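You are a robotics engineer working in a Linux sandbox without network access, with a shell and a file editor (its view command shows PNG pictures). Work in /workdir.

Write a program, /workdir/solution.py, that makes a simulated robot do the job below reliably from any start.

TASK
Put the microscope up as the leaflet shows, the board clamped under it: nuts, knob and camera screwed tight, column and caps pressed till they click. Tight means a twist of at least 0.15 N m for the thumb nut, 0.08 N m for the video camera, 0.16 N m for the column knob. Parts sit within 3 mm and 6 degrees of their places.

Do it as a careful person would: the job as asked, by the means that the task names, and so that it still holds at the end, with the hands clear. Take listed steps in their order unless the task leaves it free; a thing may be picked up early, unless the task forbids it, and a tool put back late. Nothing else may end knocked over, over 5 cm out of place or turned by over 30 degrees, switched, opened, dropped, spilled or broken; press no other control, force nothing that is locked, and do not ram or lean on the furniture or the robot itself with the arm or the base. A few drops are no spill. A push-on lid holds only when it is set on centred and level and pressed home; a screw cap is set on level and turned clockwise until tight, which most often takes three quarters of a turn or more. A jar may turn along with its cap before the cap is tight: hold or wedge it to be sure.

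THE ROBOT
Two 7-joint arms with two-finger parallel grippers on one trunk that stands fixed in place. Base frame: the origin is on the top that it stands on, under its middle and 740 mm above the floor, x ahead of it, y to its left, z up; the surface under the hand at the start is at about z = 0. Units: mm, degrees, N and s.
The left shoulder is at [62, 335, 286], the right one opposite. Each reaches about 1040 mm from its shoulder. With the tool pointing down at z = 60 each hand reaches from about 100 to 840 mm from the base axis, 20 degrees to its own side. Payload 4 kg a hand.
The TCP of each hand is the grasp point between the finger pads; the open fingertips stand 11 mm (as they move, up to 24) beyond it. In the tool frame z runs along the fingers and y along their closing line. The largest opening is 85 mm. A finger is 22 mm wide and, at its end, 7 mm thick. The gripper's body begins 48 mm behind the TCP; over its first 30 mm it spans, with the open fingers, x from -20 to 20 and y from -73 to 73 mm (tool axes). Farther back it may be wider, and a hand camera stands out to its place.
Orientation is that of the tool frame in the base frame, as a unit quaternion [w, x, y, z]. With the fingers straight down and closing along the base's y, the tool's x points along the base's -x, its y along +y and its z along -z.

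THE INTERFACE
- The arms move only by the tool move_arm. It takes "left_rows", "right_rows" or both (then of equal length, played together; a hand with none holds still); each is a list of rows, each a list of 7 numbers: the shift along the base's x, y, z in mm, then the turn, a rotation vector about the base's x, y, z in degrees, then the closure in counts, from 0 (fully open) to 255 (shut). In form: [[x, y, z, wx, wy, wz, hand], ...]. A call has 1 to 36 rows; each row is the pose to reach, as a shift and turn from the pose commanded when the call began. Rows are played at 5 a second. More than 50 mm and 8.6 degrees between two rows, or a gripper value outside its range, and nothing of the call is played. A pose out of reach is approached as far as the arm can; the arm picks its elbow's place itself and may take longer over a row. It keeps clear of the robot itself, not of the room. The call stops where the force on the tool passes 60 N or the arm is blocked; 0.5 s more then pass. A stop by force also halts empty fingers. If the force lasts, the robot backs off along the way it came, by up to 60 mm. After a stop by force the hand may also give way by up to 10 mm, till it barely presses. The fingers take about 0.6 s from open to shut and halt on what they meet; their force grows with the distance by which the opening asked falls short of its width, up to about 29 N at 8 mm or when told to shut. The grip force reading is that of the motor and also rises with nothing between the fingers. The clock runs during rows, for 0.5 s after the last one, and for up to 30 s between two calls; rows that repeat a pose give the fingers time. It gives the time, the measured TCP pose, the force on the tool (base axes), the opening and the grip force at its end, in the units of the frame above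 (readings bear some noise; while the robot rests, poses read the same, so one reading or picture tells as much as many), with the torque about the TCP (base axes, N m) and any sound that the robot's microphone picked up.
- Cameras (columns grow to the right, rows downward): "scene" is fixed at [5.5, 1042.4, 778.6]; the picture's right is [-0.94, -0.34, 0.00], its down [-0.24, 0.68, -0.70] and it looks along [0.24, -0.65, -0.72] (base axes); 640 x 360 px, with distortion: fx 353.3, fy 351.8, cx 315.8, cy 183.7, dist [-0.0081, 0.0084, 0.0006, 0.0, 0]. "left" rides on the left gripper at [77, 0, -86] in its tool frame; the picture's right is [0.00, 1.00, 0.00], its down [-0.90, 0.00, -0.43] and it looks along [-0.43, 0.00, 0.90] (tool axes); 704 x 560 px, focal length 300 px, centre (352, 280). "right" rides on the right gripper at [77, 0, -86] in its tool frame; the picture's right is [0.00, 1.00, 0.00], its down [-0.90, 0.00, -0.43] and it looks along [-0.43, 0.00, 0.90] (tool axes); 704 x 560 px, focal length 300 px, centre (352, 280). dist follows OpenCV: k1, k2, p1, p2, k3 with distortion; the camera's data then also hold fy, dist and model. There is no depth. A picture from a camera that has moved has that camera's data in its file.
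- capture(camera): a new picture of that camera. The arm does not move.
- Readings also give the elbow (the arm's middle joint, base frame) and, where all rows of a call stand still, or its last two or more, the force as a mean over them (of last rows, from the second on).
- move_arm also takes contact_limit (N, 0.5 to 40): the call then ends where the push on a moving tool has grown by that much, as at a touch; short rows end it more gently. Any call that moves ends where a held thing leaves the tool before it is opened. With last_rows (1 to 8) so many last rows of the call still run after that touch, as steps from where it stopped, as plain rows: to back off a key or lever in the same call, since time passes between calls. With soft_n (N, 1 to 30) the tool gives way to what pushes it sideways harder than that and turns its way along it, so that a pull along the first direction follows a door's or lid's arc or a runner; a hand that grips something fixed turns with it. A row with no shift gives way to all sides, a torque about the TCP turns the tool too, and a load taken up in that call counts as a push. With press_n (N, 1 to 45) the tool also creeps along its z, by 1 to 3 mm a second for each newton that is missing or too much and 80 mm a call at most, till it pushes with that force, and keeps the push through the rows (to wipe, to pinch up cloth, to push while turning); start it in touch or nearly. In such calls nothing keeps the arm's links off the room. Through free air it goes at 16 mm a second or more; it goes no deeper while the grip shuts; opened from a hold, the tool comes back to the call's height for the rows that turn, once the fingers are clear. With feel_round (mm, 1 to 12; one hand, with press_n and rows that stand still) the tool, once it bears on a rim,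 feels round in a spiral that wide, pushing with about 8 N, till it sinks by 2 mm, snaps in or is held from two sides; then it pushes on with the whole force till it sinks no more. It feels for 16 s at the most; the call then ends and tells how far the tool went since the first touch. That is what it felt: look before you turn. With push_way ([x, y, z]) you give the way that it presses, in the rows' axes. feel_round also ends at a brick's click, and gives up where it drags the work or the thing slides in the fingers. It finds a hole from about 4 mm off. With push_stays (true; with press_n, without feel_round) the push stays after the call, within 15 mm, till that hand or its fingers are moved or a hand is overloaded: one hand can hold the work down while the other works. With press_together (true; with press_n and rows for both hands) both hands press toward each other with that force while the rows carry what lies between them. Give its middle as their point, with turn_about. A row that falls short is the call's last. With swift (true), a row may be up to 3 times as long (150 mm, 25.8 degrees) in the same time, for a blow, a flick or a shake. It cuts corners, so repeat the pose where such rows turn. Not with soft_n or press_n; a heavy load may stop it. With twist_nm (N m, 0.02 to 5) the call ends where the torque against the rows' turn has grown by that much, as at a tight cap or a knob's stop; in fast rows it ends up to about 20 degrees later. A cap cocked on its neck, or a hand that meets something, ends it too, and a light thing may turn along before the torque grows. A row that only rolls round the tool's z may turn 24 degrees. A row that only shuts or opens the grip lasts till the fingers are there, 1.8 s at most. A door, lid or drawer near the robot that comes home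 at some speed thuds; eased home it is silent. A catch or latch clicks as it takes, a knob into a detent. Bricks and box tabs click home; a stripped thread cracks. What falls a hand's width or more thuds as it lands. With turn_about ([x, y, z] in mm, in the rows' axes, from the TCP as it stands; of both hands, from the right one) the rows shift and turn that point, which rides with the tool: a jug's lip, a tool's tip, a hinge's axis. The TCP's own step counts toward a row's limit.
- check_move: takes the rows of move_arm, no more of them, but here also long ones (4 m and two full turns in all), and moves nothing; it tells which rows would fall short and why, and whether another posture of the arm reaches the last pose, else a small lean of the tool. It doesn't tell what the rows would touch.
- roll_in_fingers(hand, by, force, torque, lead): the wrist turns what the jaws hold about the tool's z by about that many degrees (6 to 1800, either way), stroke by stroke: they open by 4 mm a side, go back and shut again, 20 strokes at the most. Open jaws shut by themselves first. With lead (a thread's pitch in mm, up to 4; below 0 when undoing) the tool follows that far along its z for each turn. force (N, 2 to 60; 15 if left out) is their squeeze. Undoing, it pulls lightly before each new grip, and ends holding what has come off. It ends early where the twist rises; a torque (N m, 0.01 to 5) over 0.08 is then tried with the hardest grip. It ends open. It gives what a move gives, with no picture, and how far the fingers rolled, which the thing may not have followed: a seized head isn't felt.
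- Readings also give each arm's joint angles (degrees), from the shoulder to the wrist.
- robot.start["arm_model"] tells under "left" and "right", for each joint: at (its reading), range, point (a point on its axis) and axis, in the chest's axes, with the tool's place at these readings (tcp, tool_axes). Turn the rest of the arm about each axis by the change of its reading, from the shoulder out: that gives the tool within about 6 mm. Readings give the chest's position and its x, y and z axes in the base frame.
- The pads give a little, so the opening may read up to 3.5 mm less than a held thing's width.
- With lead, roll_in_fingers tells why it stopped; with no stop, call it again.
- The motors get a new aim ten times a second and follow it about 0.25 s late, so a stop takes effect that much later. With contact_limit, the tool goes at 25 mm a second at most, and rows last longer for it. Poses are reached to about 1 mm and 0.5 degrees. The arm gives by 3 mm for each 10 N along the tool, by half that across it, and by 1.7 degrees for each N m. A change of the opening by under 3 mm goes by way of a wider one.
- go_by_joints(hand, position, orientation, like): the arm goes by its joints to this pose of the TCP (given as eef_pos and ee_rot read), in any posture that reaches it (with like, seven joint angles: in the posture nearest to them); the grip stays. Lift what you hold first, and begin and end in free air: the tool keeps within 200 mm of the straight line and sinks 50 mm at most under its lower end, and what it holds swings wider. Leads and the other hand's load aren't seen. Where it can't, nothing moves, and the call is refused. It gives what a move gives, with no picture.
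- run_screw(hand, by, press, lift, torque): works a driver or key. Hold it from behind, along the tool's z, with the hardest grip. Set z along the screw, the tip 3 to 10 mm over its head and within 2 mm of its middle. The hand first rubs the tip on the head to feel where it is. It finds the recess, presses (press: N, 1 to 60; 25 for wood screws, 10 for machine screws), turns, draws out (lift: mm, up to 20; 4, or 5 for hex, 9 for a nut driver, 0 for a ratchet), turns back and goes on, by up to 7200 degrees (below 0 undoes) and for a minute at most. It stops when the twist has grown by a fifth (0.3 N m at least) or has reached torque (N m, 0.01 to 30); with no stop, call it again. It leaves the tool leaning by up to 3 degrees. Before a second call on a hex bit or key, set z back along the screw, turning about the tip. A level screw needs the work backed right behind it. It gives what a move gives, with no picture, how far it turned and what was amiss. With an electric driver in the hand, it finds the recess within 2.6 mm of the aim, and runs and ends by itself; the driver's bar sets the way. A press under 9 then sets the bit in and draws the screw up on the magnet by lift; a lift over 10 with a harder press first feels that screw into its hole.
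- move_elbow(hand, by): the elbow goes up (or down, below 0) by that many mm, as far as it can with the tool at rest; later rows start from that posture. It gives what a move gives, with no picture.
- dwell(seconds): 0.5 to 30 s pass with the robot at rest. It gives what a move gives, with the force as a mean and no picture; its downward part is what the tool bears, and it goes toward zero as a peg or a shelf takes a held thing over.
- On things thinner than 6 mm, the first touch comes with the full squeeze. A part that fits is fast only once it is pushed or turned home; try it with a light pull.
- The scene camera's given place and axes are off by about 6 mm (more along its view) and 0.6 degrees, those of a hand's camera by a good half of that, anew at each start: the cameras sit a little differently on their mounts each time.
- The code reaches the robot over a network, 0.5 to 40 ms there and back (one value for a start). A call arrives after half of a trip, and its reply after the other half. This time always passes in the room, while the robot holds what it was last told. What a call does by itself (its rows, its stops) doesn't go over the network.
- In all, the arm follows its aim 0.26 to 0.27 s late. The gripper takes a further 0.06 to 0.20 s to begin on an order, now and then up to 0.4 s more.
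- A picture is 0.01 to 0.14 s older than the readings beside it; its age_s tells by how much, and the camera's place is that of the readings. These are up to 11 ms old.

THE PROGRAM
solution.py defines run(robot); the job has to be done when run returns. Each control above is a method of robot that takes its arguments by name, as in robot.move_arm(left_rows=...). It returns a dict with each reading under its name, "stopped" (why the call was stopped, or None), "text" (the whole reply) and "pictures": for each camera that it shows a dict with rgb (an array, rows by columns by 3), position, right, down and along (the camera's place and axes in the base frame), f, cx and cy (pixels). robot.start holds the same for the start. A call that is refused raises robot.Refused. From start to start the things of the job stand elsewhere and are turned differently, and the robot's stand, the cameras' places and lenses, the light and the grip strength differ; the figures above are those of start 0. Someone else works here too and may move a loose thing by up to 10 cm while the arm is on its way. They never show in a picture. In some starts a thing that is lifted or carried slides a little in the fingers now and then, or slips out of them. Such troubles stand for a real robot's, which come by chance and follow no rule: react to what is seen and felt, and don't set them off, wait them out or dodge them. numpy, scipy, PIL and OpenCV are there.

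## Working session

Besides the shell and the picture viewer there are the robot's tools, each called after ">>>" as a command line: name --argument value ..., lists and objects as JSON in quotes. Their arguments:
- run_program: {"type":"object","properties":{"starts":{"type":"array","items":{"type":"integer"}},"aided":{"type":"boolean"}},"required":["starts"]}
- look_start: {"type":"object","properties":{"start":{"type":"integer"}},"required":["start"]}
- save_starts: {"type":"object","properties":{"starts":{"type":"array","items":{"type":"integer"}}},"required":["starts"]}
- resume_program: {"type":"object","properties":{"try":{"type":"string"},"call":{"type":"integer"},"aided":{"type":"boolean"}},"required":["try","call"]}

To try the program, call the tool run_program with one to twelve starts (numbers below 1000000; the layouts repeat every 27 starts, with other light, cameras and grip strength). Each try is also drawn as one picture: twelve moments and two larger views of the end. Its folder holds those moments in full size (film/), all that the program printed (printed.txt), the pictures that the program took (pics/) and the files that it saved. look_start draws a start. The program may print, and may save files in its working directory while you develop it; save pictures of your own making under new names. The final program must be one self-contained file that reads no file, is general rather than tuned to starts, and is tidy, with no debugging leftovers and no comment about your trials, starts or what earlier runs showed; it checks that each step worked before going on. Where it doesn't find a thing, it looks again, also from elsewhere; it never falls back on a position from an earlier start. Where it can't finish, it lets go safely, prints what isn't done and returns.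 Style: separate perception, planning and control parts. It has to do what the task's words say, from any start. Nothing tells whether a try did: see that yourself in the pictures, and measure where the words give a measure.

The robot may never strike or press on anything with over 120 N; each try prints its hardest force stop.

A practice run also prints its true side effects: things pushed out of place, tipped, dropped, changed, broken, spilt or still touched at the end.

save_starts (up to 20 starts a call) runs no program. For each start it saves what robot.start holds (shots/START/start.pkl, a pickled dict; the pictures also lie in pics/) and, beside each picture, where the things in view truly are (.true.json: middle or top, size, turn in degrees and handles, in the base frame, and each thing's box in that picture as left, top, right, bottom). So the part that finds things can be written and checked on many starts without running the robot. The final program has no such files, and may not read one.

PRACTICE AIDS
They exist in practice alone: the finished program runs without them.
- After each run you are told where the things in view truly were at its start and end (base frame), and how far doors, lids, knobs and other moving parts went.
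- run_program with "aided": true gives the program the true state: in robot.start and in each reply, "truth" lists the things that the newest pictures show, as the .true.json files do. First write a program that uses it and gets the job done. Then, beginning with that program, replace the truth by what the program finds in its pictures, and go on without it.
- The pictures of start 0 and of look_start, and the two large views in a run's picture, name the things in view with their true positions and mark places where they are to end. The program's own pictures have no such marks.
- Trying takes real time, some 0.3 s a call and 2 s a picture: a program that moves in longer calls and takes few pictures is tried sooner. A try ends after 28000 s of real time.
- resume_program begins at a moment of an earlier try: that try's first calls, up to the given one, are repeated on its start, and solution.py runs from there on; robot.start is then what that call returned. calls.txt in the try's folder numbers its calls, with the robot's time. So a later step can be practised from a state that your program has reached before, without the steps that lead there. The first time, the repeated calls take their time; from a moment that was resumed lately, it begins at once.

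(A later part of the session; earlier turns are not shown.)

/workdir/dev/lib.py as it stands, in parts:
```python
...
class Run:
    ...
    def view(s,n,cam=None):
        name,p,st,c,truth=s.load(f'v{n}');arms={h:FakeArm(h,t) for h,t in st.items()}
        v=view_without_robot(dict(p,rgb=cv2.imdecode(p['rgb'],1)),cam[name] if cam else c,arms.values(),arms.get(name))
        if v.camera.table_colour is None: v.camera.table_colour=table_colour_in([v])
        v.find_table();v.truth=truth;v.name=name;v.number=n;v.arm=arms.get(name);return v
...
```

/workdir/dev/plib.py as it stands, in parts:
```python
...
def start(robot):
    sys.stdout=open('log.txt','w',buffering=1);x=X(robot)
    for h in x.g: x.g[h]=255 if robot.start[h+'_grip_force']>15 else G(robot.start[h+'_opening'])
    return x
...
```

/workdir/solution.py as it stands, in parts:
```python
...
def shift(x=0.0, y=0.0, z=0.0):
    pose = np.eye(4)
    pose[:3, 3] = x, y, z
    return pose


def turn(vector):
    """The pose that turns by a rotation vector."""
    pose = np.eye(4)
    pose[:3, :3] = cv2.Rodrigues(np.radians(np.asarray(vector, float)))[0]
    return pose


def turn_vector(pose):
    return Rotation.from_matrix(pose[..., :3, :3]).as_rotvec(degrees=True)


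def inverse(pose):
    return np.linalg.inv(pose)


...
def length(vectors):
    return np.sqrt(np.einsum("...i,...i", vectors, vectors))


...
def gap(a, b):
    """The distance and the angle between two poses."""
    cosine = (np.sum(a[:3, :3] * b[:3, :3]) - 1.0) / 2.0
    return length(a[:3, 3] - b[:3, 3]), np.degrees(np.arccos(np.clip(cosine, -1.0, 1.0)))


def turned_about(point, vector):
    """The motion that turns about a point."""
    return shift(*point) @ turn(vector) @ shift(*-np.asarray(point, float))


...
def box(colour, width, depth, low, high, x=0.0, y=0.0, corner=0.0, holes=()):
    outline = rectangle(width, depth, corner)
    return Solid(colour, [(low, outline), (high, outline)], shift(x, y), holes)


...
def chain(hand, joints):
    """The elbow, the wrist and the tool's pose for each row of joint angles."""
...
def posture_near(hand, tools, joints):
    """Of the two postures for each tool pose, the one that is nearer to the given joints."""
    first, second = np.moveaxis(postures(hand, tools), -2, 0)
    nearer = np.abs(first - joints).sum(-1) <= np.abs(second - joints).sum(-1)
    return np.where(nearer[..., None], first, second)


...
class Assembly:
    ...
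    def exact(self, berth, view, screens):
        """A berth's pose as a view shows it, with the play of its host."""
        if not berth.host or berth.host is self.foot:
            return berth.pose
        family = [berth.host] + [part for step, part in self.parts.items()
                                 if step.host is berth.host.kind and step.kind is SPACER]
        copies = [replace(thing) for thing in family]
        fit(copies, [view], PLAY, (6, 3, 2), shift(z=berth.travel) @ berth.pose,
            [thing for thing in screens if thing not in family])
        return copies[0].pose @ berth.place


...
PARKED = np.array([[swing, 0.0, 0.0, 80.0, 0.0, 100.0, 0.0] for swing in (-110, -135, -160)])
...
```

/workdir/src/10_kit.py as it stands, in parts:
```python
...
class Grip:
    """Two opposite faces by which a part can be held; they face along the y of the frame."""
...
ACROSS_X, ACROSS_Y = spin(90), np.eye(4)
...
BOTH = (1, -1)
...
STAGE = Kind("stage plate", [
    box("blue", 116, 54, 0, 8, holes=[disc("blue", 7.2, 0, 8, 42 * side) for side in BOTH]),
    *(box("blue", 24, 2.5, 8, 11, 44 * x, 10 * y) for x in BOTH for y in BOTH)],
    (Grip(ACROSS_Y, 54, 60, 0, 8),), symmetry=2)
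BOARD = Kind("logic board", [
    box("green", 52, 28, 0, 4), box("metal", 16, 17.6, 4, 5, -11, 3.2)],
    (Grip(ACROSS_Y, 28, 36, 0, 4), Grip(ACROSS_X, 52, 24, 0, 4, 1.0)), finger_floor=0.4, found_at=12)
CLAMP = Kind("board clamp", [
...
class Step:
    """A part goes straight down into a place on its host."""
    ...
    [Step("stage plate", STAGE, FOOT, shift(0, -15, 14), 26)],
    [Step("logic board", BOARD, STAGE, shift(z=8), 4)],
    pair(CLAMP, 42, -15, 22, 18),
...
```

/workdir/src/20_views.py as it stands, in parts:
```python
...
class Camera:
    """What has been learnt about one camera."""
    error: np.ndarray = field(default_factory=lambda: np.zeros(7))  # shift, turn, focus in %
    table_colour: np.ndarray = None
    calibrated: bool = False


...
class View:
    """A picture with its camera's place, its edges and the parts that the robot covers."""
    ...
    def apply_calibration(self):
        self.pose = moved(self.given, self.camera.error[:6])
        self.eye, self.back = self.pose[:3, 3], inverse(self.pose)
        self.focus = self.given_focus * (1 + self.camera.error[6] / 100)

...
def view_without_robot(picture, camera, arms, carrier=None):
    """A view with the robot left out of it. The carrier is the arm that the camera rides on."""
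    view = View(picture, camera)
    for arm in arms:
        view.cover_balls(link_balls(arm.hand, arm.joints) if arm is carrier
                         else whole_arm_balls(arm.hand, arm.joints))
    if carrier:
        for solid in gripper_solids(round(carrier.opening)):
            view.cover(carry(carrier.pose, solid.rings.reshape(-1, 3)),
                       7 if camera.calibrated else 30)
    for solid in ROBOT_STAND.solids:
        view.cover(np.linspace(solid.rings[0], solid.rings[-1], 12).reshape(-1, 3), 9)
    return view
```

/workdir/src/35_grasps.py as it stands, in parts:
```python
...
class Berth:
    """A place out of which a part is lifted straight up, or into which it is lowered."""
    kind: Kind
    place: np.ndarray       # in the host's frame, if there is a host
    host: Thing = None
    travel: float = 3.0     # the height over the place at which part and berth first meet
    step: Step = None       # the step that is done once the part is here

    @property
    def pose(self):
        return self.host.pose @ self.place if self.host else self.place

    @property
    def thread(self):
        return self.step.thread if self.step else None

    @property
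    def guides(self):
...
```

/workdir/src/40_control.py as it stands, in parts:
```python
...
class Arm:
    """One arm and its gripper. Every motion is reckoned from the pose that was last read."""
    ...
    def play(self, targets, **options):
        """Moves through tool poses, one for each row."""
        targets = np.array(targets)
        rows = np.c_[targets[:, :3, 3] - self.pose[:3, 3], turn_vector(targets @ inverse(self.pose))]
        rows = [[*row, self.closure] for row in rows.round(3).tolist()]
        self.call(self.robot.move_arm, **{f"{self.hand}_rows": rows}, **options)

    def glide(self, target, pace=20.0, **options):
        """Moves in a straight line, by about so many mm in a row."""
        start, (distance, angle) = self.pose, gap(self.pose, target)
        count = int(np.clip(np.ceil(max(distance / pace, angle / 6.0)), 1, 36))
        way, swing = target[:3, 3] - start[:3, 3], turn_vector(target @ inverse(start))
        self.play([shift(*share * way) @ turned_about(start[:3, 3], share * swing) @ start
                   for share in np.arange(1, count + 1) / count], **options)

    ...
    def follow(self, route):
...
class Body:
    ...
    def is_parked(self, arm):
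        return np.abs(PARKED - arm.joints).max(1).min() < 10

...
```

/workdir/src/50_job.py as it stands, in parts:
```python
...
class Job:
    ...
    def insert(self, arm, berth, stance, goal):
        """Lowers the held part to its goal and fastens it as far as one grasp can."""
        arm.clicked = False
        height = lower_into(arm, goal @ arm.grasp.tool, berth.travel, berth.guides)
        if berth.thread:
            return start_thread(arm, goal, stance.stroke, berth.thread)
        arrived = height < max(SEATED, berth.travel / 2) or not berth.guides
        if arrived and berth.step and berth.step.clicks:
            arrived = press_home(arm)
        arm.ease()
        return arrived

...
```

```bash
cd /workdir && python - <<'E'
s=open('src/20_views.py').read()
s=s.replace('''    table_colour: np.ndarray = None
    calibrated''','''    mount: np.ndarray = None        # a hand camera's given place, in the tool frame
    table_colour: np.ndarray = None
    calibrated''').replace('''    view = View(picture, camera)
''','''    view = View(picture, camera)
    if carrier:
        if camera.mount is None:
            camera.mount = inverse(carrier.pose) @ view.given
        view.given = carrier.pose @ camera.mount
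        view.apply_calibration()
''')
open('src/20_views.py','w').write(s)
s=open('src/10_kit.py').read()
s=s.replace('''    *(box("blue", 24, 2.5, 8, 11, 44 * x, 10 * y) for x in BOTH for y in BOTH)],''','''    *(box("blue", width, depth, 8, high, x * right, y * back) for right in BOTH for back in BOTH
      for width, depth, high, x, y in ((24, 2.5, 12, 44, 10), (2, 8, 11, 27.6, 12.5),
                                       (8.6, 2, 11, 22.3, 15.5)))],''')
s=s.replace('box("metal", 16, 17.6, 4, 5, -11, 3.2)','box("metal", 16, 15.6, 4, 5, -11, 4.2)').replace("(Grip(ACROSS_Y, 28, 36, 0, 4), Grip(ACROSS_X, 52, 24, 0, 4, 1.0))","(Grip(ACROSS_Y, 28, 22, 0, 4),)")
s=s.replace('Step("logic board", BOARD, STAGE, shift(z=8), 4)','Step("logic board", BOARD, STAGE, shift(z=8), 3)')
open('src/10_kit.py','w').write(s)
s=open('src/35_grasps.py').read()
a=s.index('    @property\n    def guides');b=s.index('    @property\n    def floor');s=s[:a]+s[b:];open('src/35_grasps.py','w').write(s)
s=open('src/50_job.py').read().replace('berth.travel, berth.guides)','berth.travel, feel=bool(berth.host))').replace('not berth.guides','not berth.host');open('src/50_job.py','w').write(s)
s=open('src/40_control.py').read().replace("        return np.abs(PARKED - arm.joints).max(1).min() < 10","        return length(chain(arm.hand, PARKED)[2][:, :3, 3] - arm.pose[:3, 3]).min() < 20");open('src/40_control.py','w').write(s)
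E
cat src/[0-9]*.py > solution.py; cat >> solution.py <<'E'
def run(robot):
    np.set_printoptions(precision=2,suppress=True);a=Arm(robot,'right');P=shift(z=60)@a.pose;print(robot.start['right_ee_rot'])
    for name,rows,still,gain,opt in (('1row',1,0,1,{}),('4row',4,0,1,{}),('1+3',1,3,1,{}),('g.5',1,0,.5,{}),('4row g.6',4,0,.6,{}),('4row cl',4,0,1,{'contact_limit':4}),('wait',1,3,0,{}),('down',4,0,1,{}),('down.6',4,0,.6,{}),('joints',0,0,1,{})):
        rng=np.random.default_rng(0);E=[]
        for k in range(6):
            T=shift(*rng.uniform(-30,30,3))@P@turn(rng.uniform(-10,10,3));a.glide(shift(z=20)@T);a.glide(T,4);e=[gap(a.pose,T)+(length((a.pose-T)[:2,3]),)]
            for j in range(3):
                d=(T-a.pose)[:3,3]*gain;w=turn_vector(T@inverse(a.pose))*gain
                if 'down' in name: T=shift(z=-4)@T;d[2]-=4
                if rows: a.play([shift(*d*s)@turned_about(a.pose[:3,3],w*s)@a.pose for s in np.r_[np.arange(1,rows+1)/rows,[1]*still]],**opt)
                else: a.follow([posture_near('right',T,a.joints)])
                e.append(gap(a.pose,T)+(length((a.pose-T)[:2,3]),))
            E.append(e)
        print(name,*np.sqrt(np.mean(np.square(E),0)).T)
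E
```

```text
(no output)
```

>>> resume_program --try "018_start7" --call 99

```text
start 7: the program ran to its end; ended at 593 s after 300 calls; force stops 0; side effects: none; picture: runs/019_start7/film.png
truly, at the start (base frame, mm): microscope foot middle [217.0, 94.0, 20.0], turned 90.0 degrees; stage plate middle [220.0, 302.0, 6.0], turned 11.0 degrees; logic board middle [265.0, 413.0, 15.0], turned -60.0 degrees; board clamp middle [357.0, 351.0, 5.0], turned 46.0 degrees; column spacer middle [319.0, 299.0, 12.0], turned 175.0 degrees; column spacer middle [131.0, 452.0, 12.0], turned -117.0 degrees; ring light middle [250.0, -111.0, 12.0], turned -84.0 degrees; lens arm middle [111.0, -80.0, 15.0], turned -94.0 degrees; zoom lens middle [358.0, -274.0, 38.0], turned -115.0 degrees; screen bracket middle [372.0, -64.0, 10.0], turned -87.0 degrees; small screen middle [458.0, -220.0, 55.0], turned -95.0 degrees; side lamp middle [403.0, 183.0, 9.0], turned -125.0 degrees; side lamp middle [512.0, -159.0, 8.0], turned -179.0 degrees; thumb nut middle [337.0, 67.0, 7.0], turned 46.0 degrees; dimmer cap middle [426.0, 544.0, 8.0], turned -76.0 degrees; thumb nut middle [462.0, 264.0, 7.0], turned 73.0 degrees
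truly, at the end (base frame, mm): microscope foot middle [217.0, 94.0, 20.0], turned 90.0 degrees; stage plate middle [220.0, 302.0, 6.0], turned 11.0 degrees; logic board middle [265.0, 413.0, 15.0], turned -60.0 degrees; board clamp middle [357.0, 351.0, 5.0], turned 46.0 degrees; column spacer middle [319.0, 299.0, 12.0], turned 175.0 degrees; board clamp middle [216.0, 513.0, 5.0], turned -112.0 degrees; column spacer middle [131.0, 452.0, 12.0], turned -117.0 degrees; ring light middle [250.0, -111.0, 12.0], turned -84.0 degrees; lens arm middle [111.0, -80.0, 15.0], turned -94.0 degrees; screen bracket middle [372.0, -64.0, 10.0], turned -87.0 degrees; small screen middle [458.0, -220.0, 55.0], turned -95.0 degrees; side lamp middle [403.0, 183.0, 9.0], turned -125.0 degrees; side lamp middle [512.0, -159.0, 8.0], turned -179.0 degrees; thumb nut middle [337.0, 67.0, 7.0], turned 46.0 degrees; dimmer cap middle [426.0, 544.0, 8.0], turned -76.0 degrees; thumb nut middle [462.0, 264.0, 7.0], turned 73.0 degrees
[0.0, 0.995, 0.096, 0.002]
1row [1.57 1.03 0.91 0.86] [0.26 0.24 0.34 0.27] [1.05 0.82 0.75 0.75]
4row [1.38 0.95 0.88 0.87] [0.27 0.33 0.36 0.35] [0.98 0.73 0.72 0.61]
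1+3 [1.34 0.82 0.73 0.8 ] [0.34 0.29 0.39 0.45] [1.09 0.68 0.63 0.71]
g.5 [1.2  0.95 0.68 0.77] [0.33 0.38 0.31 0.27] [0.98 0.73 0.56 0.6 ]
4row g.6 [1.6  0.78 0.88 0.87] [0.32 0.24 0.28 0.28] [1.35 0.63 0.62 0.72]
4row cl [1.68 1.25 0.85 0.84] [0.3  0.36 0.31 0.34] [1.41 0.95 0.49 0.67]
wait [1.1  1.01 0.99 0.98] [0.3  0.27 0.27 0.27] [0.96 0.91 0.9  0.89]
down [0.77 1.02 0.94 1.11] [0.24 0.31 0.29 0.48] [0.69 0.82 0.84 0.95]
down.6 [1.28 0.9  0.77 0.65] [0.32 0.38 0.24 0.27] [0.9  0.66 0.55 0.54]
joints [1.18 1.52 1.51 1.52] [0.3  0.24 0.23 0.22] [0.88 1.51 1.49 1.5 ]
```

```bash
cd /workdir && ls && wc -l src/* dev/*.py && cat mk && cat dev/trace.py
```

```text
dev
dims.txt
mk
pics
runs
shots
solution.py
src
start0
view
   235 src/00_head.py
   268 src/10_kit.py
   123 src/15_arm.py
   237 src/20_views.py
   116 src/23_fit.py
   214 src/25_find.py
   113 src/27_track.py
   127 src/30_routes.py
   297 src/35_grasps.py
   185 src/40_control.py
   100 src/45_skills.py
   257 src/50_job.py
    13 dev/cal0.py
    23 dev/col0.py
    19 dev/crops.py
    12 dev/det0.py
    15 dev/det1.py
    14 dev/dimfit.py
    14 dev/kin0.py
    79 dev/lib.py
   100 dev/measure.py
    18 dev/mont.py
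    13 dev/overview.py
    28 dev/plan0.py
    70 dev/plib.py
    41 dev/rec.py
    30 dev/rect.py
    10 dev/seg0.py
    77 dev/trace.py
    23 dev/wall0.py
    18 dev/wall1.py
    92 dev/xlib.py
  2981 total
#!/bin/bash
# mk [resume state file] [stop at step]
cd /workdir; { cat src/[0-9]*.py; echo; echo "RESUME='${1:+/workdir/runs/}$1';STOP_AT='$2'"; cat dev/trace.py; } > solution.py; python -c "import solution" && python -m pyflakes solution.py 2>/dev/null | grep -v "imported but"


import pickle,sys,time,os,copyreg,traceback,io
np.set_printoptions(precision=1,suppress=True,linewidth=200)
_NAMED={**{k:v for k,v in list(globals().items()) if isinstance(v,Kind)},**{'S_'+s.name:s for p in PHASES for s in p},**{c.__name__:c for c in (Thing,Room,Table,Camera,Assembly,Berth,Grasp,Stance)}}
_IDS={id(v):k for k,v in _NAMED.items()}
class _P(pickle.Pickler):
    def persistent_id(s,o): return ('view',o.number) if isinstance(o,View) else _IDS.get(id(o))
class _U(pickle.Unpickler):
    def persistent_load(s,k): return s.view(k[1]) if isinstance(k,tuple) else _NAMED[k]
def _dump(o,f):
    with open(f,'wb') as h: _P(h).dump(o)
def _delta(a,b): d=inverse(a)@b;return np.r_[d[:3,3],turn_vector(d)]
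def _wrap(owner,name,fn):
    get=owner.get if isinstance(owner,dict) else lambda n:getattr(owner,n)
    old=get(name);new=lambda *a,**k:fn(old,*a,**k)
    owner.__setitem__(name,new) if isinstance(owner,dict) else setattr(owner,name,new)
class _Robot:
    def __init__(s,r): s.r=r;s.start=r.start;s.Refused=r.Refused;s.n=0;s.t=0;s.truth=None
    def __getattr__(s,name):
        def f(**k):
            s.n+=1;o=getattr(s.r,name)(**k)
            if o.get('truth') and name=='capture': s.truth=o['truth']
            if name!='capture':
                h=k.get('hand') or ('left' if 'left_rows' in k else 'right');s.t=o['time_s'];rows=k.get(h+'_rows')
                print('   #%d %.0f %s'%(s.n,s.t,h[0]),(str(len(rows))+'x'+str(np.array(rows[-1])).replace('  ',' ').replace('  ',' ')) if rows else 'J',' '.join('%s=%s'%(a[:5],b) for a,b in k.items() if np.isscalar(b) and a!='hand'),'->',np.array(o[h+'_eef_pos']),'F',np.array(o[h+'_force']),'Tz %.2f op %.1f q3 %.0f'%(o[h+'_torque'][2],o[h+'_opening'],o[h+'_joint angles'][2]),(o.get('stopped') or '')[-110:].replace('force on the tool changed by as much as was asked','TOUCH'),o.get('heard') or '')
            return o
        return f
def _install(R):
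    os.makedirs('rec',exist_ok=True);G=globals();count=[0]
    def view_of(old,body,name,p):
        v=old(body,name,p);count[0]+=1;v.number=count[0]
        q=dict(p,rgb=cv2.imencode('.png',np.asarray(p['rgb']))[1])
        _dump((name,q,{h:(a.joints,a.pose,a.opening) for h,a in body.arms.items()},body.cameras[name],R.truth),'rec/v%d.pkl'%v.number);return v
    _wrap(Body,'view_of',view_of)
    def saved(name,idx):
        def f(old,*a):
            _dump(a,'rec/%s%d.pkl'%(name,a[idx].number));t=a[0].foot if name=='measure' else a[0];p=a[1] if name=='sits' else t.pose;r=old(*a)
            print('  ',name,'v%d'%a[idx].number,t.kind.name,r,'marks',' '.join('%.2f'%m for m in marks),'delta',_delta(p,t.pose));marks.clear();return r
        return f
    marks=[]
    _wrap(G,'mark_in',lambda old,*a:(marks.append(old(*a)),marks[-1])[1])
    _wrap(G,'find_again',saved('again',1));_wrap(G,'find_held',saved('held',1));_wrap(G,'sits_at',saved('sits',2));_wrap(Assembly,'measure',saved('measure',1))
    def exact(old,A,b,v,s):
        r=old(A,b,v,s)
        if b.host and b.host is not A.foot: print('   exact',b.host.kind.name,_delta(b.pose,r))
        return r
    _wrap(Assembly,'exact',exact)
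    def lower(old,arm,*a):
        k=arm.part.kind.name;r=old(arm,*a);print('   lowered',k,'to %.1f'%r,'side',(arm.pose-a[0])[:2,3]);return r
    _wrap(G,'lower_into',lower)
    def plan(old,room,hands,parts,goal,*a):
        t=time.process_time();tr=old(room,hands,parts,goal,*a)
        if tr: print('  PLAN',goal.step.name,'' if tr.goal is goal else 'VIA '+str(tr.goal.pose[:3,3]),tr.hand,'cost %.1f w %.0f'%(tr.cost,tr.grasp.width),'z',(tr.grasp.tool[:3,2]*100).round(),'tip',carry(tr.grasp.tool,(0,0,fingertip(tr.grasp.width))),'from',tr.part.centre,'%.0fs'%(time.process_time()-t))
        return tr
    _wrap(G,'plan_transfer',plan)
    def advance(old,job,step):
        print('== %s call %d t %.0f cpu %.0f'%(step.name,R.n,R.t,time.process_time()))
        _dump((job.room,job.assembly,job.done,job.last_seen,job.body.cameras,{h:a.closure for h,a in job.body.arms.items()}),'rec/state%d.pkl'%R.n)
        if step.name==STOP_AT: raise SystemExit
        return old(job,step)
    _wrap(Job,'advance',advance)
    def seek(old,s,kind,near,*a):
        r=old(s,kind,near,*a);print('  SEEK',kind.name,near,'v%d'%count[0],r and (r.centre,r.pose[2,:3]));return r
    _wrap(Scout,'seek',seek)
    if RESUME:
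        def begin(old,job):
            room,job.assembly,job.done,job.last_seen,job.body.cameras,cl=_U(open(RESUME,'rb')).load();vars(job.room).update(vars(room))
            for h in cl: job.body.arms[h].closure=cl[h]
        _wrap(Job,'begin',begin)
_run=run
def run(robot):
    out=sys.stdout;sys.stdout=open('log.txt','w',buffering=1);R=_Robot(robot);_install(R)
    try: _run(R)
    except SystemExit: pass
    except Exception: traceback.print_exc(file=sys.stdout)
    print('END t %.0f cpu %.0f'%(R.t,time.process_time()));sys.stdout=out;print(''.join(open('log.txt').readlines()[-2:])[-300:])
```

```bash
cd /workdir && cat src/00_head.py src/10_kit.py
```

```text
"""Assembles the board microscope that the leaflet shows.

The file has these parts: geometry, the kit's shapes, perception, planning, control and the job.
Lengths are in mm, angles in degrees, and poses are 4 x 4 matrices in the robot's base frame
unless a name or a docstring says otherwise.
"""
import itertools
from dataclasses import dataclass, field, replace
from functools import cache, cached_property, lru_cache

import cv2
import numpy as np
from scipy.spatial import ConvexHull, cKDTree
from scipy.spatial.transform import Rotation

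cv2.setNumThreads(1)


# ======================================================================================
# Geometry
# ======================================================================================

X, Y, Z = np.eye(3)


def shift(x=0.0, y=0.0, z=0.0):
    pose = np.eye(4)
    pose[:3, 3] = x, y, z
    return pose


def turn(vector):
    """The pose that turns by a rotation vector."""
    pose = np.eye(4)
    pose[:3, :3] = cv2.Rodrigues(np.radians(np.asarray(vector, float)))[0]
    return pose


def turn_vector(pose):
    return Rotation.from_matrix(pose[..., :3, :3]).as_rotvec(degrees=True)


def inverse(pose):
    return np.linalg.inv(pose)


def carry(pose, points):
    """Points given in the frame of a pose (or of each of several), in its parent's frame."""
    points = np.asarray(points, float)
    if pose.ndim == 2:
        return points @ pose[:3, :3].T + pose[:3, 3]
    return points @ pose[:, :3, :3].transpose(0, 2, 1) + pose[:, None, :3, 3]


def length(vectors):
    return np.sqrt(np.einsum("...i,...i", vectors, vectors))


def unit(vectors):
    return vectors / np.maximum(length(vectors), 1e-9)[..., None]


def wrap(angle):
    return (angle + 180.0) % 360.0 - 180.0


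def heading(vector):
    return np.degrees(np.arctan2(vector[..., 1], vector[..., 0]))


def angle_between(a, b):
    return np.degrees(np.arccos(np.clip(np.sum(unit(a) * unit(b), -1), -1.0, 1.0)))


def gap(a, b):
    """The distance and the angle between two poses."""
    cosine = (np.sum(a[:3, :3] * b[:3, :3]) - 1.0) / 2.0
    return length(a[:3, 3] - b[:3, 3]), np.degrees(np.arccos(np.clip(cosine, -1.0, 1.0)))


def turned_about(point, vector):
    """The motion that turns about a point."""
    return shift(*point) @ turn(vector) @ shift(*-np.asarray(point, float))


def moved(pose, step):
    """A pose after a step (a shift, then a rotation vector) in its own axes."""
    return pose @ shift(*step[:3]) @ turn(step[3:])


def spin(angles, axis=2):
    """Poses that turn by each of the angles about one of the frame's axes."""
    angles = np.radians(np.asarray(angles, float))
    poses = np.tile(np.eye(4), angles.shape + (1, 1))
    a, b = (axis + 1) % 3, (axis + 2) % 3
    poses[..., a, a] = poses[..., b, b] = np.cos(angles)
    poses[..., b, a] = np.sin(angles)
    poses[..., a, b] = -np.sin(angles)
    return poses


def lattice(*axes):
    return np.stack(np.meshgrid(*axes, indexing="ij"), -1).reshape(-1, len(axes))


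def between(start, end, spacing):
    """Points from one place to another, both included."""
    start, end = np.asarray(start, float), np.asarray(end, float)
    return np.linspace(start, end, int(np.ceil(length(end - start) / spacing)) + 1)


def thinned(points, spacing):
    """The indices of one point in each cell of a grid."""
    cells = np.floor(points / spacing).astype(np.int64)
    return np.unique(cells @ 4096 ** np.arange(points.shape[1]), return_index=True)[1]


def rectangle(width, depth, corner=0.0):
    """An outline about the origin, anticlockwise, with corners of the given radius."""
    points = []
    for k, (sx, sy) in enumerate(((1, 1), (-1, 1), (-1, -1), (1, -1))):
        for angle in np.radians(90 * k + np.array((0, 30, 60, 90) if corner else (0,))):
            points.append((sx * (width / 2 - corner) + corner * np.cos(angle),
                           sy * (depth / 2 - corner) + corner * np.sin(angle)))
    return np.array(points)


def circle(diameter, sides=24):
    angles = np.arange(sides) * 2 * np.pi / sides
    return np.c_[np.cos(angles), np.sin(angles)] * diameter / (1 + np.cos(np.pi / sides))


class Solid:
    """A convex body, lofted through outlines at rising heights, less some convex holes."""

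    def __init__(self, colour, levels, pose=np.eye(4), holes=()):
        self.colour, self.pose, self.holes = colour, pose, holes
        local = np.array([np.c_[outline, np.full(len(outline), z)] for z, outline in levels])
        low, high = local.min((0, 1)), local.max((0, 1))
        self.middle, self.half = pose @ shift(*(low + high) / 2), (high - low) / 2
        self.round = local.shape[1] > 16
        rings = carry(pose, local)
        onward = np.roll(rings, -1, 1)
        sides = unit(np.cross((onward - rings)[:-1], rings[1:] - rings[:-1]))
        lid = np.broadcast_to(pose[:3, 2], sides[:1].shape)
        faces = np.concatenate([-lid, sides, lid])
        self.rings, self.sides = rings, sides
        self.normals = np.vstack([sides.reshape(-1, 3), -pose[:3, 2], pose[:3, 2]])
        on_faces = np.vstack([rings[:-1].reshape(-1, 3), rings[0, 0], rings[-1, 0]])
        self.offsets = np.sum(self.normals * on_faces, 1)
        level_edges = np.stack([rings, onward, faces[:-1], faces[1:]], 2)
        rising_edges = np.stack([rings[:-1], rings[1:], np.roll(sides, 1, 1), sides], 2)
        own = np.concatenate([level_edges, rising_edges]).reshape(-1, 4, 3)
        # Each edge: its two ends and the outward normals of the two faces that meet in it.
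        self.edges = np.concatenate([own] + [hole.edges_as_hole() for hole in holes])

    def edges_as_hole(self):
        edges = self.edges.copy()
        walls = np.abs(edges[:, 2:] @ self.pose[:3, 2]) < 0.99
        edges[:, 2:][walls] *= -1
        return edges

    def skin(self, spacing):
        """Points all over the surface, and the outward normal at each."""
        quads = [(below[k - 1], below[k], above[k - 1], above[k], normals[k - 1])
                 for below, above, normals in zip(self.rings, self.rings[1:], self.sides)
                 for k in range(len(normals))]
        for ring, normal in zip(self.rings[[0, -1]], self.normals[-2:]):
            quads += [(ring[k - 1], ring[k], ring.mean(0), ring.mean(0), normal)
                      for k in range(len(ring))]
        points, normals = [], []
        for a, b, c, d, normal in quads:
            across = int(max(length(b - a), length(d - c)) / spacing) + 2
            along = int(max(length(c - a), length(d - b)) / spacing) + 2
            patch = np.linspace(np.linspace(a, b, across), np.linspace(c, d, across), along)
            points.append(patch.reshape(-1, 3))
            normals.append(np.tile(normal, (across * along, 1)))
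        points, normals = np.concatenate(points), np.concatenate(normals)
        kept = self.depth_of(points - 0.05 * normals) > -0.03
        return points[kept], normals[kept]

    def depth_of(self, points, filled=False):
        """How deep points lie inside the body (below zero outside), its holes filled or not."""
        depth = (self.offsets - points @ self.normals.T).min(1)
        for hole in () if filled else self.holes:
            depth = np.minimum(depth, -hole.depth_of(points))
        return depth

    def span(self, eye, rays, grown):
        """The shares of each ray from the eye at which it enters and leaves the outer body."""
        rate = rays @ self.normals.T
        rate[np.abs(rate) < 1e-9] = 1e-9
        share = (self.offsets + grown - self.normals @ eye) / rate
        return (np.where(rate < 0, share, 0.0).max(1),
                np.minimum(np.where(rate > 0, share, 1.0).min(1), 1.0))

    def hides(self, eye, rays):
        """Which rays from the eye pass through the body before they end."""
        hidden = np.zeros(len(rays), bool)
        to_middle = self.middle[:3, 3] - eye
        passing = to_middle @ to_middle - (rays @ to_middle) ** 2 / np.sum(rays * rays, 1)
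        near = np.flatnonzero(passing < self.half @ self.half)
        if len(near):
            enter, leave = self.span(eye, rays[near], -0.15)
            blocked = enter < leave
            for hole in self.holes:
                hole_enter, hole_leave = hole.span(eye, rays[near], 0.15)
                blocked &= ~((hole_enter <= enter) & (hole_leave >= leave))
            hidden[near] = blocked
        return hidden


def box(colour, width, depth, low, high, x=0.0, y=0.0, corner=0.0, holes=()):
    outline = rectangle(width, depth, corner)
    return Solid(colour, [(low, outline), (high, outline)], shift(x, y), holes)


def lathe(colour, profile, pose=np.eye(4), holes=()):
    """A round body; the profile lists pairs of height and diameter."""
    return Solid(colour, [(z, circle(diameter)) for z, diameter in profile], pose, holes)


def disc(colour, diameter, low, high, x=0.0, y=0.0, holes=()):
    return lathe(colour, [(low, diameter), (high, diameter)], shift(x, y), holes)


def tapered(colour, profile, x=0.0, y=0.0):
    """A bar; the profile lists triples of height, width and depth."""
    return Solid(colour, [(z, rectangle(w, d)) for z, w, d in profile], shift(x, y))


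def rod(colour, start, end, diameter):
    way = np.subtract(end, start)
    lean = unit(np.cross(Z, way)) * angle_between(Z, way)
    return lathe(colour, [(0, diameter), (length(way), diameter)], shift(*start) @ turn(lean))


# ======================================================================================
# The kit: shapes of the parts and the leaflet's steps
# ======================================================================================

@dataclass(frozen=True, eq=False)
class Grip:
    """Two opposite faces by which a part can be held; they face along the y of the frame."""
    frame: np.ndarray
    width: float
    breadth: float
    low: float
    high: float
    cost: float = 0.0


ACROSS_X, ACROSS_Y = spin(90), np.eye(4)


@dataclass(eq=False)
class Kind:
    """A sort of thing. Its frame has z up and the origin at the bottom, as it sits when fitted."""
    name: str
    solids: list
    grips: tuple = ()
    symmetry: int = 1               # how many turns about z leave it the same
    finger_floor: float = 1.0       # when it is in its place, fingertips stay above this height
    found_at: float = 0.0           # the height of the stand on which it is laid out
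    found_lying: bool = False

    @cached_property
    def corners(self):
        return np.concatenate([solid.rings.reshape(-1, 3) for solid in self.solids])

    @cached_property
    def centre(self):
        """The centre of gravity."""
        low, high = self.corners.min(0), self.corners.max(0)
        points = low + (high - low) * lattice(*[np.arange(0.02, 1, 0.04)] * 3)
        return points[self.contains(points)].mean(0)

    @cached_property
    def radius(self):
        return length(self.corners - self.centre).max()

    @cached_property
    def likenesses(self):
        return spin(np.arange(self.symmetry) * 360 / self.symmetry)

    def contains(self, points, without=None):
        return np.any([np.zeros(len(points), bool)]
                      + [solid.depth_of(points) > 0 for solid in self.solids
                         if solid is not without], 0)

    @cached_property
    def edges(self):
        """Samples along the edges: each a point, the edge's direction and its faces' normals."""
        spacing, samples = max(1.2, self.radius / 40), []
        for solid in self.solids:
            start, end, first, second = solid.edges.transpose(1, 0, 2)
            counts = np.maximum(1, np.round(length(end - start) / spacing).astype(int))
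            share = np.concatenate([(np.arange(count) + 0.5) / count for count in counts])
            start, end, first, second = np.repeat(solid.edges, counts, 0).transpose(1, 0, 2)
            points = start + (end - start) * share[:, None]
            outer, one, other = (self.contains(points + 0.15 * way, without=solid)
                                 for way in (first + second, first - second, second - first))
            real = np.where(outer, one != other, ~one & ~other)
            samples.append(np.stack([points, unit(end - start), first, second], 1)[real])
        return np.concatenate(samples)

    @cached_property
    def skin(self):
        """Points on the outer surface, their normals and their colours."""
        spacing = np.clip(self.radius / 25, 2.5, 8.0)
        patches = [solid.skin(spacing) for solid in self.solids]
        points, normals = (np.concatenate(part) for part in zip(*patches))
        colours = np.repeat([solid.colour for solid in self.solids], [len(p) for p, _ in patches])
        bare = np.flatnonzero(~self.contains(points + 0.1 * normals))
        kept = bare[thinned(points[bare] + 0.4 * spacing * normals[bare], 0.7 * spacing)]
        return points[kept], normals[kept], colours[kept]

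    @cached_property
    def skin_tree(self):
        return cKDTree(self.skin[0])

    @cached_property
    def off_edges(self):
        """Which points of the skin lie far enough from the sharp edges to show their colour."""
        sharp = np.sum(self.edges[:, 2] * self.edges[:, 3], 1) < 0.8
        return cKDTree(self.edges[sharp, 0]).query(self.skin[0])[0] > max(1.5, self.radius / 40)

    @cached_property
    def rests(self):
        """The different poses in which it can lie on a level surface at height zero."""
        hull, rests = ConvexHull(self.corners), []
        for corners, plane in zip(self.corners[hull.simplices], hull.equations):
            down, sides = plane[:3], np.roll(corners, -1, 0) - corners
            inward = unit(np.cross(sides, self.centre - corners)) @ down
            alike = self.likenesses[:, :3, :3] @ -down
            if ((inward.min() > -0.02 or inward.max() < 0.02)
                    and all(angle_between(alike, rest[2, :3]).min() > 12 for rest in rests)):
                axis = unit(np.cross(down, -Z)) if abs(down[2]) < 0.9999 else X
                rests.append(shift(z=-plane[3]) @ turn(axis * angle_between(down, -Z)))
        return rests

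    @cached_property
    def usual_rests(self):
        if self.found_lying:
            return [shift(z=height) @ rest for rest in self.rests if abs(rest[2, 1]) > 0.95
                    for height in {0.0, self.found_at}]
        return [shift(z=self.found_at)]


ROUND = 24


def sleeve(colour, height, width=36, x=0.0, holes=()):
    """A block that slides over the column."""
    return box(colour, width, 28, 0, height, x=x, corner=3,
               holes=[box(colour, 24.6, 16.6, 0, height), *holes])


def socket(width, depth, low, high, x, y):
    """A socket with a chamfered mouth for a bar of the given section."""
    hole = tapered("pale", [(low, width + 0.6, depth + 0.6), (high - 3, width + 0.6, depth + 0.6),
                            (high, width + 4, depth + 4)], x, y)
    return box("pale", width + 8.8, depth + 8.8, low, high, x, y, holes=[hole])


def ring_on_sleeve(name, colour, height, outside, inside, thickness):
    solids = [sleeve(colour, height), box(colour, 18, 56 - inside / 2 - 2, 0, thickness,
                                          y=-41 + inside / 4),
              disc(colour, outside, 0, thickness, y=-70,
                   holes=[disc(colour, inside, 0, thickness, y=-70)])]
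    link = 56 - outside / 2
    return Kind(name, solids, (Grip(shift(y=-14 - link / 2) @ ACROSS_X, 18, link - 4, 0, thickness),
                               Grip(ACROSS_X, 36, 22, 0, height), Grip(ACROSS_Y, 28, 30, thickness + 1, height, 1.0)))


def screen_solids(low):
    return [box("dark", 40, 10, low, low + 16), box("dark", 128, 14, low + 16, low + 96),
            box("glass", 116, 0.4, low + 22, low + 90, y=-7)]


BOTH = (1, -1)
FOOT = Kind("foot", [
    box("pale", 200, 150, 2, 14, corner=10), socket(24, 16, 14, 38.5, 0, 55),
    *(socket(12, 12, 14, 30.5, 85 * side, -15) for side in BOTH),
    *(lathe("metal", [(14, 6), (38.5, 6), (40, 4)], shift(42 * side, -15)) for side in BOTH),
    *(disc("metal", 5.5, 14, 22.5, 72.5 * side, -57) for side in BOTH)])
STAGE = Kind("stage plate", [
    box("blue", 116, 54, 0, 8, holes=[disc("blue", 7.2, 0, 8, 42 * side) for side in BOTH]),
    *(box("blue", width, depth, 8, high, x * right, y * back) for right in BOTH for back in BOTH
      for width, depth, high, x, y in ((24, 2.5, 12, 44, 10), (2, 8, 11, 27.6, 12.5),
                                       (8.6, 2, 11, 22.3, 15.5)))],
    (Grip(ACROSS_Y, 54, 60, 0, 8),), symmetry=2)
BOARD = Kind("logic board", [
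    box("green", 52, 28, 0, 4), box("metal", 16, 15.6, 4, 5, -11, 4.2)],
    (Grip(ACROSS_Y, 28, 22, 0, 4),), finger_floor=0.4, found_at=12)
CLAMP = Kind("board clamp", [
    box("red", 26, 16, 0, 10, holes=[disc("red", 7.3, 0, 10)]), box("red", 7, 8, 4.5, 10, -16.5)],
    (Grip(ACROSS_Y, 16, 26, 0, 10), Grip(shift(-3.5) @ ACROSS_X, 33, 8, 4.5, 10, 2.0)), finger_floor=4.3)
NUT = Kind("thumb nut", [
    disc("brass", 14, 0, 3), disc("brass", 24.3, 3, 12.5, holes=[disc("brass", 6, 3, 12.5)])],
    (Grip(ACROSS_Y, 24.3, 2, 3, 12.5),), symmetry=ROUND, finger_floor=2.5)
CAP = Kind("dimmer cap", [disc("dark", 21.6, 0, 15), disc("orange", 16.5, 15, 16)],
           (Grip(ACROSS_Y, 21.6, 2, 0, 15),), symmetry=ROUND, finger_floor=3.5)
COLUMN = Kind("column", [
    tapered("metal", [(0, 21, 13), (2, 24, 16), (149.5, 24, 16), (153, 19.6, 11.6)]),
    box("metal", 36, 15.8, 24.3, 30), disc("metal", 7.8, 153, 162)],
    (Grip(ACROSS_X, 24, 16, 45, 120), Grip(ACROSS_Y, 16, 24, 60, 140)), symmetry=2, finger_floor=32,
    found_lying=True)
SPACER = Kind("column spacer", [sleeve("red", 24)],
              (Grip(ACROSS_X, 36, 22, 0, 24), Grip(ACROSS_Y, 28, 30, 0, 24)), symmetry=2, finger_floor=3)
RING_LIGHT = ring_on_sleeve("ring light", "pale", 24, 58, 38, 10)
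LENS_ARM = ring_on_sleeve("lens arm", "dark", 30, 46, 30.6, 14)
BRACKET = Kind("screen bracket", [sleeve("grey", 20, 134, 49, [box("grey", 41, 10.8, 0, 20, 88)])],
               (Grip(shift(40), 28, 110, 0, 20),), finger_floor=3)
KNOB = Kind("column knob", [disc("dark", 19.5, 0, 11), disc("dark", 31.5, 11, 23)],
            (Grip(ACROSS_Y, 31.7, 2, 11, 23),), symmetry=ROUND, finger_floor=8)
LENS = Kind("zoom lens", [
    disc("dark", 30, 0, 32), disc("dark", 40, 32, 70.5), disc("metal", 24, 70.5, 75.7),
    disc("glass", 17.5, 75.7, 76)], (Grip(ACROSS_Y, 40, 2, 33, 70),), symmetry=ROUND, finger_floor=36)
VIDEO = Kind("video camera", [
    disc("metal", 38, 0, 5), disc("blue", 40.5, 5, 40), disc("dark", 28, 40, 40.3)],
    (Grip(ACROSS_Y, 41.4, 2, 5, 39),), symmetry=ROUND, finger_floor=10)
SCREEN = Kind("screen", screen_solids(0), (Grip(ACROSS_Y, 14, 128, 20, 96),), finger_floor=25)
LAMP_HEAD = shift(-11.3, 0, 68.5) @ spin(-120, 1)
LAMP = Kind("side lamp", [
    tapered("dark", [(0, 10, 10), (1.5, 12, 12), (38, 12, 12)]), disc("metal", 4.8, 38, 58.5),
    rod("metal", (0, 0, 58), (-6.6, 0, 68.4), 4.8),
    lathe("metal", [(0, 9), (5, 18), (20, 18)], LAMP_HEAD)],
    (Grip(ACROSS_X, 12, 12, 19, 38), Grip(ACROSS_Y, 12, 12, 19, 38),
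     *(Grip(LAMP_HEAD @ spin(roll), 18, 2, 5, 20, 3.0) for roll in (0, -20, 20, 90))),
    finger_floor=19, found_at=4, found_lying=True)

RACK_SOCKETS = (-110, -170)
RACK = Kind("rack", [box("pale", 270, 55, 0, 4.5, x=-65, corner=5), box("pale", 51, 21, 4.5, 22),
                     *(socket(12, 12, 4.5, 20.5, x, 0) for x in RACK_SOCKETS)])
LAMP_SOCKETS = {FOOT: [(85 * side, -15, 14) for side in BOTH],
                RACK: [(x, 0, 4.5) for x in RACK_SOCKETS]}
SCREEN_IN_RACK = shift(z=7)
FULL_RACK = Kind("screen in its rack", RACK.solids + screen_solids(SCREEN_IN_RACK[2, 3]))
BOARD_STAND = Kind("board stand", [box("pale", 70, 50, 0, 4, corner=5),
                                   box("pale", 36, 16, 4, 12)])
LEAFLET = Kind("leaflet", [
    box("paper", 420, 192, 0, 3, y=96),
    Solid("paper", [(z, rectangle(420, 3)) for z in (0, 304)], shift(0, 2, 1) @ spin(-30, 0))])
ROBOT_STAND = Kind("robot's stand", [
    disc("grey", 98, 0, 87), box("dark", 190, 47, 87, 106, x=-20),
    rod("grey", (-5, 0, 100), (-185, 0, 770), 42),
    *(disc("pale", 98, 0, 335, 60, 330 * side) for side in BOTH)])

COMES_WITH = {FULL_RACK: [(RACK, np.eye(4)), (SCREEN, SCREEN_IN_RACK)],
              BOARD: [(BOARD, np.eye(4)), (BOARD_STAND, shift(z=-BOARD.found_at))]}
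LAID_OUT = {LEAFLET: 2, FOOT: 1, FULL_RACK: 1, STAGE: 1, COLUMN: 1, BRACKET: 1, RING_LIGHT: 1,
            LENS_ARM: 1, BOARD: 1, LENS: 1, VIDEO: 1, LAMP: 2, SPACER: 2, CLAMP: 2, KNOB: 1,
            NUT: 2, CAP: 2}


@dataclass(frozen=True)
class Thread:
    run: float              # how far the part sinks from the thread's start until it is tight
    turns: float
    twist: float            # N m, with a margin over what counts as tight
    press: float = 0.0      # N, to wedge a counterpart that would otherwise turn along


@dataclass(frozen=True, eq=False)
class Step:
    """A part goes straight down into a place on its host."""
    name: str
    kind: Kind
    host: Kind
    place: np.ndarray       # in the host's frame; for a screwed part, the start of its thread
    travel: float           # from where part and host can first meet down to the place
    clicks: bool = False
    thread: Thread = None


def on_column(name, kind, height):
    return [Step(name, kind, COLUMN, shift(z=height), 162 - height)]


def pair(kind, x, y, z, travel, **fastening):
    return [Step(f"{side} {kind.name}", kind, FOOT, shift(sign * x, y, z) @ spin(90 - 90 * sign),
                 travel, **fastening) for side, sign in (("right", 1), ("left", -1))]


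# The leaflet's order; the steps within one phase don't depend on each other.
PHASES = [
    [Step("stage plate", STAGE, FOOT, shift(0, -15, 14), 26)],
    [Step("logic board", BOARD, STAGE, shift(z=8), 3)],
    pair(CLAMP, 42, -15, 22, 18),
    pair(NUT, 42, -15, 38, 2, thread=Thread(6, 6, 0.25)),
    pair(CAP, 72.5, -57, 14, 9, clicks=True),
    [Step("column", COLUMN, FOOT, shift(0, 55, 14), 24.5, clicks=True)],
    on_column("lower spacer", SPACER, 30),
    on_column("ring light", RING_LIGHT, 54),
    on_column("lens arm", LENS_ARM, 78),
    on_column("upper spacer", SPACER, 108),
    on_column("screen bracket", BRACKET, 132),
    [Step("column knob", KNOB, COLUMN, shift(z=159.5), 2.5, thread=Thread(7, 6, 0.27))],
    [Step("zoom lens", LENS, LENS_ARM, shift(0, -70, -18), 32)],
    [Step("video camera", VIDEO, LENS, shift(z=74.5), 1.5, thread=Thread(3.5, 3, 0.13, press=20))],
    [*pair(LAMP, 85, -15, 14, 16.5), Step("screen", SCREEN, BRACKET, shift(88, 0, 4), 16)],
]
```

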